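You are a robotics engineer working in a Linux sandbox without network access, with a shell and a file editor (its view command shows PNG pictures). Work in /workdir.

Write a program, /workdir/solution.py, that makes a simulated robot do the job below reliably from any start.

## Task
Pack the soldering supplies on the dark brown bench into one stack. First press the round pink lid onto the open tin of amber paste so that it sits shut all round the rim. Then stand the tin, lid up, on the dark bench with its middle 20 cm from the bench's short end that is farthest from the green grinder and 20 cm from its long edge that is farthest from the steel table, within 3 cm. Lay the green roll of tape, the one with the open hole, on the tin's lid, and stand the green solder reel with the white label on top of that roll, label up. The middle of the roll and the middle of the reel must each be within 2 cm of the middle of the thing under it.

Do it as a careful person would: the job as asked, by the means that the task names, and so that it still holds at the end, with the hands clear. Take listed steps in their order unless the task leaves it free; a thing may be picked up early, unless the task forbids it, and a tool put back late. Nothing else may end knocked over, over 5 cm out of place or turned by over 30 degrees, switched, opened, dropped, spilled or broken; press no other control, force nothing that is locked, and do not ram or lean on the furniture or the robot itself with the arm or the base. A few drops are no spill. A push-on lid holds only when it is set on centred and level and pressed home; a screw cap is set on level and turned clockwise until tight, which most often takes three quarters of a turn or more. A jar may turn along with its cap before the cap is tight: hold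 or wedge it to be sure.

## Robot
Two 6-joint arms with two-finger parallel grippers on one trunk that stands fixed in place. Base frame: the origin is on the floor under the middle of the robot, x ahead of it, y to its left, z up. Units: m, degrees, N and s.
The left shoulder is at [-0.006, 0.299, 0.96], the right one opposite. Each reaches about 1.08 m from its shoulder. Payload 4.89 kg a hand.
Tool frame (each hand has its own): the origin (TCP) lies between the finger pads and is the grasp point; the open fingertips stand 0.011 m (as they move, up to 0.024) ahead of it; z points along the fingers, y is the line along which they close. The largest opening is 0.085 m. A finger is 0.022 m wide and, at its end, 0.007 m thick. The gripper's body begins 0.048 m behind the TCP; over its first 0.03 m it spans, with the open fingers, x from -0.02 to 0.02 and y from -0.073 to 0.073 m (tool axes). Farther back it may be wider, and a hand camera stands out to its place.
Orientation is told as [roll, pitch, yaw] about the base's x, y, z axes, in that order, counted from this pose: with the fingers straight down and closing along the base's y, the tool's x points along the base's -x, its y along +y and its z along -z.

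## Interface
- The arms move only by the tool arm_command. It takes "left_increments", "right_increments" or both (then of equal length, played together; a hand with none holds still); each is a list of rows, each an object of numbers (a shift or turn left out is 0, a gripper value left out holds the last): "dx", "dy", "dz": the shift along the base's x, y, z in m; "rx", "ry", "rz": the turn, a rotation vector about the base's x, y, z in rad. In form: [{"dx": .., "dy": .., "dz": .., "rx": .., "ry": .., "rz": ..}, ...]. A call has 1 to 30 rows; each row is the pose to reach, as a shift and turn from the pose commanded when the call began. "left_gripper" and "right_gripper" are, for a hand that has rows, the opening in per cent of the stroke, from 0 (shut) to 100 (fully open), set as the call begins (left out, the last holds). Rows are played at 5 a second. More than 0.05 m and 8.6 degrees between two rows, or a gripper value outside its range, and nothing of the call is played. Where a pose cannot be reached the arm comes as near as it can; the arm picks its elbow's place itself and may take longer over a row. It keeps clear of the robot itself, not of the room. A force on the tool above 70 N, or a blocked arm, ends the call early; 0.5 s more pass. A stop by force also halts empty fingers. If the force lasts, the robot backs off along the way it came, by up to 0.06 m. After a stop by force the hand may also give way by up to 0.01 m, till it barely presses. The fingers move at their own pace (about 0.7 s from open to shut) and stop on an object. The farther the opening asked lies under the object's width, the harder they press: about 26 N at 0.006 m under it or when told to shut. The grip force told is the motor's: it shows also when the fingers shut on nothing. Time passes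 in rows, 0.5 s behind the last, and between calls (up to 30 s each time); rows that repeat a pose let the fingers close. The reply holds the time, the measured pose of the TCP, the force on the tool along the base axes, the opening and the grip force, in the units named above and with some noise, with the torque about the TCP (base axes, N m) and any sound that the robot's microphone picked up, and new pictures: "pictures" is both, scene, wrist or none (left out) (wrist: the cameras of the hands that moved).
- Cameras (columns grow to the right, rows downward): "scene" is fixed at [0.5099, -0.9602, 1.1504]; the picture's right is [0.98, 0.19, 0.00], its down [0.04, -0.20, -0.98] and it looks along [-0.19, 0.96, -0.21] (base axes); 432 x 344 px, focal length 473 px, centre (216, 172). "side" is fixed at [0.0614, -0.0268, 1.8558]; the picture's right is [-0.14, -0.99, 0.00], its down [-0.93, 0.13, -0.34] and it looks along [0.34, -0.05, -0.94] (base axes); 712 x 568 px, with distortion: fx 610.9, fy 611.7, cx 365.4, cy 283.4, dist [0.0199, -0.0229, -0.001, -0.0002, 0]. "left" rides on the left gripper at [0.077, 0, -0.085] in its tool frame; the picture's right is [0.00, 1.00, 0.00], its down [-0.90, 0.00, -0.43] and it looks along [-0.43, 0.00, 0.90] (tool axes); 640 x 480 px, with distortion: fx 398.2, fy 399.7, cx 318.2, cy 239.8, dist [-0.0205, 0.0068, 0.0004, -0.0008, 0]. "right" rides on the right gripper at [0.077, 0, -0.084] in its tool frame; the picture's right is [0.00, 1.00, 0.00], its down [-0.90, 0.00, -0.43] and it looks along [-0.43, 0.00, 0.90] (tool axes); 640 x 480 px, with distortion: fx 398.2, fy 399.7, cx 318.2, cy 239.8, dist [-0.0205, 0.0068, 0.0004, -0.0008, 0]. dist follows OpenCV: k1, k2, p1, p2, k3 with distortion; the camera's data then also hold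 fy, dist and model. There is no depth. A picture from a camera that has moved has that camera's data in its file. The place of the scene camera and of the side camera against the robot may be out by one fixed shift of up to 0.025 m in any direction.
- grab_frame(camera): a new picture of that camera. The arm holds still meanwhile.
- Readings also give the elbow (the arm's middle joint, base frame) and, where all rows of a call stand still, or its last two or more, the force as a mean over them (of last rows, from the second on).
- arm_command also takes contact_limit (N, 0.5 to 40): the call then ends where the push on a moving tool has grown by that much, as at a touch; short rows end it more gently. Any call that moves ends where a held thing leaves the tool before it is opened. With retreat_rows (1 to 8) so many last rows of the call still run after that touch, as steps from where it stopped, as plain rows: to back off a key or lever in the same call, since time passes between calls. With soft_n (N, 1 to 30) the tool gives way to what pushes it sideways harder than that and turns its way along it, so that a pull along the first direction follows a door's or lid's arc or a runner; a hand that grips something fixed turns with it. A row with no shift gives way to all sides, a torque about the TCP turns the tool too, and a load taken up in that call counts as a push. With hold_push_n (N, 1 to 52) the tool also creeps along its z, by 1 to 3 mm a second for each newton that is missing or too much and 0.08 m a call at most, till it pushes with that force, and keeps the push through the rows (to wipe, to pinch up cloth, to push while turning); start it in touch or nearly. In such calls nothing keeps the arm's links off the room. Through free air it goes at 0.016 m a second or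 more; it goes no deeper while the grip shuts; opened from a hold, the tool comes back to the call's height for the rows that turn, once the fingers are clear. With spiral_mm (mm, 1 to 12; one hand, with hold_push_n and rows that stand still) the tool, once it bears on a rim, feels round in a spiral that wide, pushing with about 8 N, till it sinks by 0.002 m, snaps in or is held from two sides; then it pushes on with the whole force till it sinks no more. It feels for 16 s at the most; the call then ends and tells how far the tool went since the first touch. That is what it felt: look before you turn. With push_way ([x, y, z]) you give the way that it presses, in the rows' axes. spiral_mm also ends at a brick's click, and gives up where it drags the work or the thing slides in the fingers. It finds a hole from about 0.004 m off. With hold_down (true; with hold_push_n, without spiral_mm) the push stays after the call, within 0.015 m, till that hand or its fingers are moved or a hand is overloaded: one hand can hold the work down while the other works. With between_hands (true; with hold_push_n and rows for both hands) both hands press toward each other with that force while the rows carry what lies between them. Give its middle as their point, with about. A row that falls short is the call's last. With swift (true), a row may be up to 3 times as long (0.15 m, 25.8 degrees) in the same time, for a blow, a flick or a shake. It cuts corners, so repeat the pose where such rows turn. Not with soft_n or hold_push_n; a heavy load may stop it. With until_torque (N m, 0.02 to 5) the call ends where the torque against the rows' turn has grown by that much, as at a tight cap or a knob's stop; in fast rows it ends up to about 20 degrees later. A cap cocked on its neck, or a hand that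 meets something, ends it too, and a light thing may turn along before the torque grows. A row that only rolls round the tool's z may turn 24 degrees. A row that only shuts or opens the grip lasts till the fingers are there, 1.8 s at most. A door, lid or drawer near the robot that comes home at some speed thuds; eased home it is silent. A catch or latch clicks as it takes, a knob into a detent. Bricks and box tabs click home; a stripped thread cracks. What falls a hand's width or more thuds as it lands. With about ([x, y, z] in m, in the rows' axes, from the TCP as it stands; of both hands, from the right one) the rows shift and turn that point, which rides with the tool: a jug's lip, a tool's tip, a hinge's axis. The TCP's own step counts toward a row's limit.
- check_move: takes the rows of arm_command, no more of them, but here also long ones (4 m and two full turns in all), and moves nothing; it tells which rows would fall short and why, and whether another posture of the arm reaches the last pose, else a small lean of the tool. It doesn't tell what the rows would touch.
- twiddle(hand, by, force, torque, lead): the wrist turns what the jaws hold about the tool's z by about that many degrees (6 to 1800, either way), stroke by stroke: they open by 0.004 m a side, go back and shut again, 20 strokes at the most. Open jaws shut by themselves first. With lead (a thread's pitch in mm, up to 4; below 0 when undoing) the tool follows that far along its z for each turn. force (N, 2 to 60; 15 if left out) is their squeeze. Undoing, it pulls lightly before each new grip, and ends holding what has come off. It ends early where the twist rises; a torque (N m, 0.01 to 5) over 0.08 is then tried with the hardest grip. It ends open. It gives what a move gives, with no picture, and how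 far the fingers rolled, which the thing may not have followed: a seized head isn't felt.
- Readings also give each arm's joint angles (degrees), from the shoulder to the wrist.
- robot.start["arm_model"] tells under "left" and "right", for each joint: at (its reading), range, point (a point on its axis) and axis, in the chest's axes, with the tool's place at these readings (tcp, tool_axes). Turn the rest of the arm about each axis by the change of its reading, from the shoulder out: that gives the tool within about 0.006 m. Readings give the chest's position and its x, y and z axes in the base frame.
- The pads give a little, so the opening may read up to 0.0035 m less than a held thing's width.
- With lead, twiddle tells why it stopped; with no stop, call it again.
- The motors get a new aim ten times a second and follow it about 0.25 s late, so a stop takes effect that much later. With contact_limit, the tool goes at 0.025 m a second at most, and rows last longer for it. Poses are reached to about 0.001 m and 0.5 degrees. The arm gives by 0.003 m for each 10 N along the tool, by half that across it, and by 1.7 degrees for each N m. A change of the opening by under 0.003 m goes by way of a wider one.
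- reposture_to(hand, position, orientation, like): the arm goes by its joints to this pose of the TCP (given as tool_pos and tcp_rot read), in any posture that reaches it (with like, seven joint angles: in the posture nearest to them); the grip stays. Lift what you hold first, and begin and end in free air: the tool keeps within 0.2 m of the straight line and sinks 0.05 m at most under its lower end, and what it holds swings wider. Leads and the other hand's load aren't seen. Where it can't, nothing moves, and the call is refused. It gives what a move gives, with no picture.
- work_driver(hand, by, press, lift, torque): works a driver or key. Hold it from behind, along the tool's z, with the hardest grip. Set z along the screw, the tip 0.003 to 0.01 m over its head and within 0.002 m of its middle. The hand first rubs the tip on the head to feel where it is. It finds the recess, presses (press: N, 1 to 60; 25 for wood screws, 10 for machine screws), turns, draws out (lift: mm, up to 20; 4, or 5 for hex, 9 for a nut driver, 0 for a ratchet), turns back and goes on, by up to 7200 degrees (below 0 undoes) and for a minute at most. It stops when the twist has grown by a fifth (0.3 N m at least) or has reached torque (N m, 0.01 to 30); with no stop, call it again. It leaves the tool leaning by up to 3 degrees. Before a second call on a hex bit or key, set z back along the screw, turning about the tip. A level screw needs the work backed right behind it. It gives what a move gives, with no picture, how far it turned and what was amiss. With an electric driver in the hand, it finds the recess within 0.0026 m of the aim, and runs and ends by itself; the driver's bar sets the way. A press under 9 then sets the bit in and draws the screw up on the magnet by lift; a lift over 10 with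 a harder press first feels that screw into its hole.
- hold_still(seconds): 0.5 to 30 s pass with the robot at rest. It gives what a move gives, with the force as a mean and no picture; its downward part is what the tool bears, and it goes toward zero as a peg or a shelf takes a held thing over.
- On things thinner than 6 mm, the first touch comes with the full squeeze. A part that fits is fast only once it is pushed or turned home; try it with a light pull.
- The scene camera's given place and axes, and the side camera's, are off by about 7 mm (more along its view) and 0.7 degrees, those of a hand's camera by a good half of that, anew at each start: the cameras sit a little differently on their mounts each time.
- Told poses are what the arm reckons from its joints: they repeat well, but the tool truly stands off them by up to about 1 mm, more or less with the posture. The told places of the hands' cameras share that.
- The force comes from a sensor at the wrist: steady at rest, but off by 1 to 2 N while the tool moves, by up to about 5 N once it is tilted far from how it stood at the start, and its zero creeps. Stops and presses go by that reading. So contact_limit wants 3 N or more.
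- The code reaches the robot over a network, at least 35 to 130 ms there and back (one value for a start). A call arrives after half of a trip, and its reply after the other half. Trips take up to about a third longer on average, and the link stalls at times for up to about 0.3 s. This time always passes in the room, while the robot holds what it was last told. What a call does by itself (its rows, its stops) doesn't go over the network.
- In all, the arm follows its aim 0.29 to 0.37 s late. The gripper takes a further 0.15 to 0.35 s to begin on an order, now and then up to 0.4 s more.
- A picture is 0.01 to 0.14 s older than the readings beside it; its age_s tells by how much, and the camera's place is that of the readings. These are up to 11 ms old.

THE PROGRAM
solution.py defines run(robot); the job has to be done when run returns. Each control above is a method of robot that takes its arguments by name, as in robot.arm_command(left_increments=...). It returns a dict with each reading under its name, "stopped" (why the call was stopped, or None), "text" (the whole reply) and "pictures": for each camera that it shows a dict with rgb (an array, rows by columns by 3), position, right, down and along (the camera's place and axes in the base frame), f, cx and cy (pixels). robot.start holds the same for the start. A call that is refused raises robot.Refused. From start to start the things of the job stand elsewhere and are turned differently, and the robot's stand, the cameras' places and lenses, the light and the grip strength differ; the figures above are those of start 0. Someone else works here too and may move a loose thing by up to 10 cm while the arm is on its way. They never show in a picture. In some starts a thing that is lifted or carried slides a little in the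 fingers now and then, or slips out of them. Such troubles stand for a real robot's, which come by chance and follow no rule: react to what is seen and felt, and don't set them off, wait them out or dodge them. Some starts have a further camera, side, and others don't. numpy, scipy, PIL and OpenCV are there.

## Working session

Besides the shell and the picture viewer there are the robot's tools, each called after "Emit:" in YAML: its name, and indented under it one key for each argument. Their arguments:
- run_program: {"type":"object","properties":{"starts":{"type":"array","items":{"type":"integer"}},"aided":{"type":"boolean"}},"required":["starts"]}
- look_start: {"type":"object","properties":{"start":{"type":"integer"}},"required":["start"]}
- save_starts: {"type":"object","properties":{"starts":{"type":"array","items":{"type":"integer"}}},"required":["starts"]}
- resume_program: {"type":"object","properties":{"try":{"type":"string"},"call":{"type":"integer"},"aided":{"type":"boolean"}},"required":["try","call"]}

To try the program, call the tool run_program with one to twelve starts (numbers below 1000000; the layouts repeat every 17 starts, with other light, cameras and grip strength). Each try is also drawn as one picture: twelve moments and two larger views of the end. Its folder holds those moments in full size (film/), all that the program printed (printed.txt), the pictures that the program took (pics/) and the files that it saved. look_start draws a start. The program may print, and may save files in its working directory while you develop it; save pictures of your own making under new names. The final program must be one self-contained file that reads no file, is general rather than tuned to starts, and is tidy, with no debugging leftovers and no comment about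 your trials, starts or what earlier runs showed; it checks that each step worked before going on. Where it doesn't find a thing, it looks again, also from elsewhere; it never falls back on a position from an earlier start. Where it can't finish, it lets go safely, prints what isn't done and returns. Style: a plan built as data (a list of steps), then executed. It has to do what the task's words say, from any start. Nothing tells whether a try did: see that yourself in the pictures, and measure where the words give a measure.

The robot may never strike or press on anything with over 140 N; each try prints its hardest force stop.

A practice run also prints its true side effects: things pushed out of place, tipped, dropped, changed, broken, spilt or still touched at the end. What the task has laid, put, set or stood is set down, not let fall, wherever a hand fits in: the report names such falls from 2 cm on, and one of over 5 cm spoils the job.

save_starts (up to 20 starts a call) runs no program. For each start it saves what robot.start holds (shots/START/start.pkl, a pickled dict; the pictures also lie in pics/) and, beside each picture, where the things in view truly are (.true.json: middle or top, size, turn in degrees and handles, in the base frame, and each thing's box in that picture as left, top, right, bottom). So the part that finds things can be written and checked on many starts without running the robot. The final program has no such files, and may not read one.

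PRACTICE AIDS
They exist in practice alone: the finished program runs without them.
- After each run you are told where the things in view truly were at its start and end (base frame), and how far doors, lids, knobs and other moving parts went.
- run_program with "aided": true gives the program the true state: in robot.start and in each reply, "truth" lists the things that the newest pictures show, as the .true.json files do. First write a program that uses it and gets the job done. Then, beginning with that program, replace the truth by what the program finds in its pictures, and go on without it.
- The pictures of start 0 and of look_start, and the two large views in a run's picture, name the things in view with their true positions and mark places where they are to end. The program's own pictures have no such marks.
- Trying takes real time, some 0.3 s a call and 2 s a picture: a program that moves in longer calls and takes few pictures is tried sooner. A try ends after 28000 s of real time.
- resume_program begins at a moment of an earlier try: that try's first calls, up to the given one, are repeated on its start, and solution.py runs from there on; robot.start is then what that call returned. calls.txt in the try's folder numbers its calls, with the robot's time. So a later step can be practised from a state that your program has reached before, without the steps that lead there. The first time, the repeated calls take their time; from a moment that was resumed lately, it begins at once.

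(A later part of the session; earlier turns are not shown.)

```bash
cd /workdir; grep -v '^  pic' runs/012_start1/trace.txt | cut -c1-230
```

```text
change_arms []
    t 3.1 12 {} [0.4491, 0.449, 1.2997, -0.2, -0.1, 0.0] F [0.0, -0.1, -0.2] w 0.0852 0.0  
    t 5.7 9 {} [0.4493, -0.1995, 1.2901, -0.4, 24.7, -0.1] F [0.1, 0.3, -0.6] w 0.0852 0.1  
   saw {'open tin': ([512.9, -317.5, 864.1], 0, [3.9, 3.5, 4.1]), 'lid': ([304.6, -100.4, 856.5], 0, [4.6, 4.6, 12.5]), 'tape': ([385.0, -317.7, 869.0], 0, [3.0, 5.3, 10.0]), 'reel': ([471.2, 110.1, 893.5], 0, [3.2, -2.9, 21.5])} 
    cannot right [0.649, -0.2, 1.292, 0.0, 25.0, 0.0]
    cannot right [0.635, -0.175, 1.292, 0.0, 25.0, 60.0]
    t 7.7 3 {} [0.5345, -0.2005, 1.2849, 0.4, 10.5, 0.1] F [-0.4, 0.0, -0.2] w 0.0852 0.1  
   saw {'open tin': ([510.8, -316.8, 866.5], 0, [1.8, 4.2, 6.5]), 'tape': ([383.6, -318.0, 867.8], 0, [1.6, 5.0, 8.8]), 'reel': ([470.7, 112.7, 889.5], 0, [2.7, -0.3, 17.5])} bench 0.8512 0.6
    cannot right [0.649, 0.12, 1.292, 0.0, 25.0, 0.0]
    cannot right [0.635, 0.145, 1.292, 0.0, 25.0, 60.0]
    cannot right [0.534, 0.12, 1.284, 0.0, 10.0, 0.0]
    cannot right [0.577, 0.046, 1.284, 0.0, 10.0, 60.0]
    t 10.9 8 {} [0.46, 0.1199, 1.2628, -0.3, -0.1, -0.1] F [-0.1, -1.0, 0.4] w 0.0852 0.1  
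   saw {'reel': ([466.8, 118.1, 883.8], 0, [-1.2, 5.1, 11.8])} bench 0.8512 1.0
    cannot right [0.449, 0.12, 1.292, 0.0, 25.0, 0.0]
    cannot right [0.435, 0.145, 1.292, 0.0, 25.0, 60.0]
    t 13.5 3 {} [0.3341, 0.1206, 1.2843, 0.3, 9.8, -0.1] F [-0.2, -0.3, 0.3] w 0.0852 0.1  
   saw {'open tin': ([513.2, -324.7, 856.7], 0, [4.2, -3.7, -3.3]), 'lid': ([299.8, -99.8, 850.3], 0, [-0.2, 5.2, 6.3]), 'reel': ([464.5, 117.6, 889.6], 0, [-3.5, 4.6, 17.6])} bench 0.8512 0.9
## Step: press the lid onto the tin
locate ['open tin']
    t 17.9 13 {} [0.545, -0.3255, 1.0212, 0.1, 24.9, 0.0] F [0.3, 0.6, -1.5] w 0.0852 0.0  
   saw {'open tin': ([513.2, -317.6, 868.3], 0, [4.2, 3.4, 8.3]), 'tape': ([385.5, -319.3, 866.8], 0, [3.5, 3.7, 7.8])} bench 0.8512 1.0
calibrate ['open tin']
    t 20.5 4 {} [0.5334, -0.3166, 1.0693, -0.2, 0.2, 0.0] F [0.5, -0.5, 0.2] w 0.0852 0.0  
    t 23.9 12 {} [0.4447, -0.3307, 1.0479, 0.3, 0.1, -79.8] F [0.8, -0.5, 0.1] w 0.0852 0.0  
    t 25.4 3 {} [0.5165, -0.337, 0.9678, -0.3, 0.2, -80.2] F [-0.1, -0.2, 0.7] w 0.0852 0.1  
    t 28.8 12 {} [0.5541, -0.3174, 0.9809, 0.3, 19.8, 0.2] F [0.0, 0.5, -0.8] w 0.0852 0.0  
    t 32.5 14 {} [0.5132, -0.2972, 0.9689, -0.5, -0.2, 89.8] F [-0.1, -0.3, 0.1] w 0.0852 0.1  
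    t 34.1 3 {} [0.4431, -0.3183, 1.0478, -0.1, 0.1, 90.1] F [-0.1, 0.2, 0.4] w 0.0852 0.1  
   mount [75.2, -2.1, -75.3, 2.5, -4.5, -7.4] bench 0.8401257434925277
locate ['lid']
    t 37.9 14 {} [0.3321, -0.0997, 1.0108, 0.5, 25.2, 0.2] F [0.4, 0.4, -1.0] w 0.0852 0.0  
   saw {'lid': ([300.4, -104.2, 842.6], 0, [0.4, 0.8, -1.4])} bench 0.8401 1.0
pick_up ['lid']
    t 40.8 4 {} [0.2999, -0.1036, 0.9515, 0.0, -0.2, -0.3] F [0.4, -0.3, 1.0] w 0.0852 0.0  
    t 42.3 4 {'right_gripper': 100.0} [0.2998, -0.1036, 0.9514, 0.0, -0.2, -0.3] F [0.4, -0.3, 0.8] w 0.0852 0.0  
   saw {'lid': ([300.0, -104.2, 843.3], 0, [0.0, 0.8, -0.7])} bench 0.8401 0.2
    t 44.1 4 {} [0.2998, -0.1043, 0.8814, -0.1, 0.0, 0.2] F [-0.1, 0.0, 0.8] w 0.0852 0.0  
straddle ['lid', 0.8518]
    t 46.0 6 {'contact_limit': 4.0} [0.2999, -0.1047, 0.8602, -0.1, -0.1, 0.2] F [-0.6, -0.7, 0.3] w 0.0852 0.2  
    t 49.2 16 {'contact_limit': 4.0} [0.3003, -0.1047, 0.8513, 0.0, -0.1, 0.2] F [0.5, -0.4, 1.5] w 0.0852 0.3 stopped in row 13 (right hand): the force on the tool change 
    t 50.1 1 {} [0.3001, -0.1046, 0.852, -0.1, -0.1, 0.2] F [0.3, 0.2, 0.4] w 0.0852 0.0  
    t 52.1 4 {'right_gripper': 83.52941176470588} [0.3, -0.1043, 0.8537, 0.1, -0.1, 0.3] F [-0.4, -0.4, 3.4] w 0.0797 29.6  
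    t 53.6 4 {} [0.3, -0.1043, 0.8646, 0.0, -0.1, 0.3] F [0.6, -0.6, 0.0] w 0.0797 29.2  
   load [-1.5, 0.0, 10.8] [-0.0, -0.1]
bring_over [[0.5095, -0.3204, 0.8601], 'open tin']
    t 59.6 23 {} [0.585, -0.3207, 0.933, -0.4, 0.0, -0.2] F [-0.8, 0.3, 0.4] w 0.0797 29.2  
   load [-1.3, 0.6, 12.4] [-0.2, -0.0]
   saw {'open tin': ([509.9, -320.5, 859.7], 0, [0.9, 0.5, -0.3])} bench 0.8401 0.5
    t 62.1 6 {} [0.5087, -0.3209, 0.884, 0.2, 0.0, -0.2] F [0.1, 0.0, 0.2] w 0.0797 29.1  
   load [-1.4, 0.4, 12.4] [-0.1, 0.1]
    t 63.1 1 {} [0.5087, -0.3211, 0.8818, 0.2, 0.0, 0.3] F [-0.1, -0.3, 0.7] w 0.0797 29.3  
    t 64.0 1 {} [0.5085, -0.3208, 0.8823, 0.1, -0.4, -0.1] F [0.2, -0.6, 0.3] w 0.0797 29.0  
touch_down []
    t 66.6 30 {'contact_limit': 4.0} [0.5081, -0.3208, 0.8753, 0.1, -0.3, -0.1] F [0.2, -0.5, 1.5] w 0.0797 28.9 stopped in row 10 (right hand): the force on the tool change 
    t 70.7 17 {'contact_limit': 20} [0.5085, -0.3208, 0.8737, 0.1, -0.5, -0.1] F [-3.5, -0.6, 18.8] w 0.0797 29.3  ['heard: snap']
let_go []
    t 72.9 4 {'right_gripper': 100.0} [0.5086, -0.3209, 0.8739, 0.1, -0.4, -0.1] F [0.1, -0.3, 0.6] w 0.0852 0.0  
    t 74.4 4 {'right_gripper': 100.0} [0.5086, -0.3209, 0.8739, 0.1, -0.4, -0.1] F [0.4, -0.3, 0.6] w 0.0852 0.0  
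    t 76.1 5 {} [0.5082, -0.321, 0.8874, 0.1, -0.4, -0.1] F [-0.1, -0.1, -0.4] w 0.0852 0.1  
    t 77.4 3 {} [0.5085, -0.3209, 0.9737, 0.1, -0.5, -0.1] F [0.2, 0.0, 0.2] w 0.0852 0.0  
## Step: stand the tin on its spot
    t 79.8 8 {} [0.4492, -0.1999, 1.2802, -0.1, 24.9, 0.0] F [0.3, 0.1, -1.3] w 0.0852 0.1  
   saw {'tape': ([381.9, -321.9, 860.5], 0, [-0.1, 1.1, 1.5]), 'reel': ([465.1, 107.9, 880.0], 0, [-2.9, -5.1, 8.0]), 'shut tin': ([506.7, -318.5, 867.6], 0, [-1.3, 2.5, 3.6])} bench 0.8401 0.4
locate ['shut tin']
    t 82.5 7 {} [0.5381, -0.3186, 1.0109, 0.1, 25.4, 0.0] F [0.2, 0.9, -0.8] w 0.0852 0.0  
   saw {'tape': ([381.8, -322.9, 857.7], 0, [-0.2, 0.1, -1.3]), 'shut tin': ([508.3, -320.6, 864.4], 0, [0.3, 0.4, 0.4])} bench 0.8401 0.5
pick_up ['shut tin']
    t 85.2 6 {} [0.5089, -0.3211, 0.9621, 0.1, -0.2, -30.1] F [0.1, -0.2, 0.3] w 0.0852 0.2  
    t 86.8 4 {'right_gripper': 100.0} [0.5088, -0.3211, 0.9619, 0.1, -0.2, -30.0] F [0.3, 0.1, 0.3] w 0.0852 0.1  
   saw {'shut tin': ([508.2, -320.5, 863.9], 0, [0.2, 0.5, -0.1])} bench 0.8401 0.3
    t 88.6 4 {} [0.5083, -0.32, 0.8904, 0.0, 0.0, -30.0] F [0.0, -0.4, 0.8] w 0.0852 0.0  
    t 89.5 1 {} [0.5083, -0.32, 0.8906, 0.0, 0.0, -30.0] F [0.1, -0.6, 0.6] w 0.0852 0.1  
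    t 90.5 1 {} [0.5081, -0.321, 0.8914, 0.0, 0.0, -30.0] F [0.5, -0.2, -0.2] w 0.0852 0.1  
    t 91.4 1 {} [0.5082, -0.3211, 0.8904, 0.0, 0.0, -30.0] F [0.5, -0.2, -0.3] w 0.0852 0.1  
straddle ['shut tin', 0.8609]
    t 93.3 6 {'contact_limit': 4.0} [0.5084, -0.3204, 0.8695, 0.0, 0.0, -30.0] F [0.1, -0.4, 0.8] w 0.0852 0.0  
    t 95.8 9 {'contact_limit': 4.0} [0.5079, -0.3204, 0.8604, 0.0, 0.0, -30.0] F [0.1, -0.8, 0.5] w 0.0852 0.0  
    t 97.8 4 {'right_gripper': 83.52941176470588} [0.5079, -0.3203, 0.8608, -0.1, 0.0, -30.0] F [0.6, -0.5, 0.7] w 0.0787 29.2  
    t 99.4 4 {} [0.5078, -0.3205, 0.8729, -0.1, 0.0, -30.0] F [-0.2, 0.4, -1.3] w 0.0787 29.1  
   load [-2.3, 0.0, -1.2] [-0.1, -0.3]
bring_over [[0.4003, -0.1974, 0.8401]]
    t 102.8 10 {} [0.4754, -0.1975, 0.902, -0.4, -0.1, -0.2] F [0.0, -0.9, -0.2] w 0.0787 29.3  
   load [-2.6, 0.5, -0.5] [0.4, -0.1]
   saw {} bench 0.8401 0.6
    t 105.3 6 {} [0.3974, -0.1974, 0.8722, -0.2, 0.5, 0.3] F [-0.4, -0.3, -0.3] w 0.0787 29.2  
   load [-2.5, 0.6, -0.4] [0.3, -0.2]
    t 106.4 1 {} [0.3983, -0.1989, 0.8697, 0.1, 0.1, -0.1] F [-0.5, 0.0, -0.7] w 0.0787 29.7  
    t 107.3 1 {} [0.3979, -0.1975, 0.8696, -0.5, 0.3, -0.1] F [0.9, -0.5, -0.2] w 0.0787 29.5  
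    t 108.2 1 {} [0.3981, -0.1976, 0.8702, 0.1, 0.2, -0.1] F [0.1, -0.5, -0.1] w 0.0787 29.0  
    t 109.1 1 {} [0.3981, -0.1986, 0.8696, -0.5, 0.3, 0.4] F [0.4, -0.1, -0.3] w 0.0787 29.0  
touch_down []
    t 112.0 30 {'contact_limit': 4.0} [0.3975, -0.1985, 0.8612, -0.4, 0.2, 0.4] F [0.0, 0.0, 0.5] w 0.0787 29.3 stopped in row 11 (right hand): the force on the tool change 
let_go []
    t 113.9 4 {'right_gripper': 100.0} [0.3975, -0.1985, 0.8612, -0.4, 0.2, 0.4] F [0.2, -0.2, -0.1] w 0.0852 0.1  
    t 115.4 4 {'right_gripper': 100.0} [0.3975, -0.1985, 0.8612, -0.4, 0.2, 0.4] F [0.2, -0.3, 0.2] w 0.0852 0.0  
    t 117.1 5 {} [0.3975, -0.1984, 0.8809, -0.4, 0.2, 0.4] F [-0.1, 0.0, 0.0] w 0.0852 0.1  
    t 118.4 3 {} [0.3976, -0.1985, 0.9611, -0.4, 0.2, 0.4] F [0.1, 0.0, 0.1] w 0.0852 0.1  
inspect []
    t 120.0 4 {} [0.4318, -0.1974, 1.011, -0.1, 25.1, 0.0] F [0.1, 1.0, -1.3] w 0.0852 0.1  
   saw {'tape': ([382.6, -322.8, 857.6], 0, [0.6, 0.2, -1.4]), 'shut tin': ([398.0, -197.6, 864.4], 0, [-0.0, 1.4, 0.4])} bench 0.8401 0.7
## Step: lay the tape on the lid
locate ['tape']
    t 122.2 3 {} [0.4139, -0.3227, 1.0105, 0.2, 25.1, -0.1] F [0.6, 0.9, -0.9] w 0.0852 0.1  
   saw {'tape': ([382.3, -322.4, 857.6], 0, [0.3, 0.6, -1.4]), 'shut tin': ([397.6, -198.9, 863.9], 0, [-0.4, 0.1, -0.1])} bench 0.8401 0.7
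pick_up ['tape']
    t 124.8 4 {} [0.3822, -0.322, 0.9605, -0.1, 0.1, -0.2] F [0.1, -0.4, 0.8] w 0.0852 0.1  
    t 127.1 4 {'right_gripper': 91.76470588235293} [0.3823, -0.3219, 0.9604, -0.1, 0.1, -0.2] F [0.3, 0.0, 0.4] w 0.0785 0.0  
   saw {'tape': ([383.0, -322.4, 857.9], 0, [1.0, 0.6, -1.1])} bench 0.8401 0.3
    t 129.0 4 {} [0.3829, -0.3228, 0.8908, -0.1, -0.2, 0.3] F [0.3, -0.5, 0.4] w 0.0785 0.0  
straddle ['tape', 0.8609]
    t 130.9 6 {'contact_limit': 4.0} [0.3833, -0.323, 0.8687, -0.1, -0.2, 0.3] F [-0.4, -0.5, 0.6] w 0.0785 0.0  
    t 133.2 8 {'contact_limit': 4.0} [0.3835, -0.3229, 0.861, -0.1, -0.2, 0.3] F [-0.2, -0.3, 0.9] w 0.0785 0.0  
    t 135.4 4 {'right_gripper': 62.35294117647058} [0.3835, -0.3229, 0.8611, -0.1, -0.2, 0.3] F [0.1, 0.0, 0.6] w 0.0617 29.6  
    t 136.9 4 {} [0.3835, -0.323, 0.8731, -0.1, -0.2, 0.3] F [0.2, -0.2, -0.9] w 0.0617 29.0  
   load [0.1, 0.0, 2.5] [-0.3, 0.0]
bring_over [[0.3976, -0.1989, 0.8639], 'shut tin']
    t 141.0 13 {} [0.4739, -0.199, 0.9398, 0.2, -0.1, -0.2] F [0.3, -0.8, -0.3] w 0.0617 29.7  
   load [0.2, 0.4, 2.6] [-0.3, 0.1]
   saw {'shut tin': ([398.9, -197.8, 862.5], 0, [0.9, 1.2, -1.5])} bench 0.8401 0.4
    t 143.5 6 {} [0.3994, -0.198, 0.8918, 0.1, -0.3, 0.1] F [0.0, -0.1, 0.6] w 0.0617 28.9  
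   load [0.0, 0.6, 2.4] [-0.2, 0.1]
    t 144.5 1 {} [0.3991, -0.1988, 0.8901, 0.0, -0.5, 0.3] F [0.2, 0.1, -0.1] w 0.0617 29.3  
    t 145.4 1 {} [0.3991, -0.1987, 0.8896, 0.1, 0.0, -0.2] F [-0.4, -0.2, -0.2] w 0.0617 29.5  
    t 146.3 1 {} [0.3985, -0.198, 0.8906, 0.1, 0.0, -0.2] F [-0.2, -0.4, -0.5] w 0.0617 28.8  
    t 147.2 1 {} [0.3994, -0.1981, 0.8894, 0.0, -0.4, 0.2] F [-0.4, -0.3, -0.5] w 0.0617 29.1  
touch_down []
    t 149.4 30 {'contact_limit': 4.0} [0.3993, -0.198, 0.885, 0.0, -0.3, 0.1] F [0.5, 0.2, 1.0] w 0.0617 28.8 stopped in row 8 (right hand): the force on the tool changed 
let_go []
    t 151.5 4 {'right_gripper': 91.76470588235293} [0.3993, -0.198, 0.8851, 0.0, -0.3, 0.1] F [0.3, -0.1, 0.5] w 0.0787 0.0  
    t 153.4 4 {'right_gripper': 100.0} [0.3993, -0.198, 0.885, 0.0, -0.3, 0.1] F [0.3, -0.4, 0.3] w 0.0852 0.0  
    t 155.1 5 {} [0.3993, -0.1978, 0.9053, 0.0, -0.3, 0.1] F [-0.3, 0.3, 0.0] w 0.0852 0.1  
    t 156.4 3 {} [0.3989, -0.1979, 0.985, 0.0, -0.4, 0.1] F [-0.4, -0.7, -0.4] w 0.0852 0.1  
inspect []
    t 158.0 4 {} [0.4319, -0.198, 1.0102, -0.1, 24.9, 0.1] F [0.6, 0.6, -0.8] w 0.0852 0.0  
   saw {'tape': ([397.7, -197.7, 881.3], 0, [-0.3, 0.3, -1.7])} bench 0.8401 0.9
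## Step: stand the reel on the tape
locate ['reel']
    t 161.3 7 {} [0.4962, 0.108, 1.0102, -0.1, 25.0, -0.2] F [0.4, -0.2, -0.8] w 0.0852 0.1  
   saw {'reel': ([467.9, 114.1, 871.6], 0, [-0.1, 1.1, -0.4])} bench 0.8401 0.9
pick_up ['reel']
    t 165.9 13 {} [0.4682, 0.1143, 0.9667, 0.4, 0.1, -85.0] F [0.2, -0.9, 0.4] w 0.0852 0.0  
    t 168.0 4 {'right_gripper': 84.70588235294119} [0.4684, 0.1143, 0.9665, 0.3, 0.1, -85.0] F [0.3, -0.8, 0.1] w 0.0725 0.1  
   saw {'reel': ([468.6, 113.9, 871.1], 0, [0.6, 0.9, -0.9])} bench 0.8401 0.3
    t 169.8 4 {} [0.4688, 0.1137, 0.8944, -0.1, 0.2, -85.0] F [-0.1, -1.1, 0.4] w 0.0725 0.0  
    t 170.7 1 {} [0.4688, 0.1142, 0.8958, -0.2, -0.2, -85.0] F [0.1, -0.4, 0.2] w 0.0725 0.0  
    t 171.7 1 {} [0.4687, 0.114, 0.8945, 0.2, 0.0, -85.0] F [0.1, -0.8, 0.1] w 0.0725 0.0  
    t 172.7 1 {} [0.4686, 0.1141, 0.8957, 0.2, 0.0, -85.0] F [-0.1, -0.1, 0.0] w 0.0725 0.1  
straddle ['reel', 0.8651]
    t 174.6 6 {'contact_limit': 4.0} [0.4685, 0.1135, 0.8727, 0.1, 0.0, -85.0] F [-0.3, -0.2, 0.3] w 0.0725 0.1  
    t 176.9 8 {'contact_limit': 4.0} [0.4684, 0.1134, 0.8656, 0.2, 0.0, -85.0] F [0.0, -0.5, 0.3] w 0.0725 0.0  
    t 179.8 4 {'right_gripper': 55.29411764705882} [0.4683, 0.1133, 0.8657, 0.1, 0.0, -85.0] F [0.0, -0.4, 0.0] w 0.0552 29.8  
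    t 181.3 4 {} [0.4682, 0.1132, 0.877, 0.1, 0.0, -85.0] F [0.3, 0.0, -3.0] w 0.0552 29.2  
   load [-0.4, 0.0, -4.7] [-0.2, 0.3]
bring_over [[0.3977, -0.1977, 0.8813], 'tape']
    t 187.4 23 {} [0.4738, -0.1972, 0.929, -0.1, -0.1, -0.2] F [0.3, 0.1, -2.6] w 0.0552 29.6  
   load [-0.3, 0.5, -4.5] [-0.3, 0.2]
   saw {'tape': ([398.3, -197.7, 882.2], 0, [0.3, 0.3, -0.8])} bench 0.8401 0.5
    t 189.8 5 {} [0.4022, -0.1984, 0.9178, 0.3, -0.3, 0.2] F [0.4, 0.2, -2.0] w 0.0552 29.3  
   load [-0.3, 0.5, -4.6] [-0.3, 0.2]
    t 190.8 1 {} [0.4022, -0.1984, 0.9158, 0.3, -0.3, 0.2] F [-0.3, -0.5, -2.2] w 0.0552 29.4  
touch_down []
    t 193.4 30 {'contact_limit': 4.0} [0.4025, -0.1987, 0.9088, 0.3, -0.3, 0.2] F [-0.3, -0.3, -2.1] w 0.0552 29.9 stopped in row 10 (right hand): the force on the tool change 
let_go []
    t 195.4 4 {'right_gripper': 84.70588235294119} [0.4025, -0.1987, 0.9088, 0.3, -0.3, 0.2] F [0.0, -0.6, 0.2] w 0.0725 0.2  
    t 197.3 4 {'right_gripper': 99.41176470588233} [0.4025, -0.1987, 0.9088, 0.3, -0.3, 0.2] F [0.0, -0.5, -0.1] w 0.0845 0.1  
    t 199.0 5 {} [0.4025, -0.1986, 0.9286, 0.3, -0.3, 0.2] F [-0.1, 0.0, -0.3] w 0.0845 0.0  
    t 200.3 3 {} [0.4025, -0.1987, 1.0088, 0.3, -0.3, 0.2] F [0.9, 0.2, -0.4] w 0.0845 0.0  
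inspect []
    t 202.0 4 {} [0.4318, -0.1972, 1.0106, -0.1, 24.9, -0.2] F [-0.3, -0.2, -0.5] w 0.0845 0.1  
   saw {'reel': ([402.5, -198.1, 912.9], 0, [0.6, 0.3, -2.1])} bench 0.8401 1.1
    t 205.6 9 {} [0.4498, -0.4499, 1.3, 0.1, 0.0, 0.1] F [0.3, 0.0, -0.4] w 0.0845 0.1  
## The stack is done.
```

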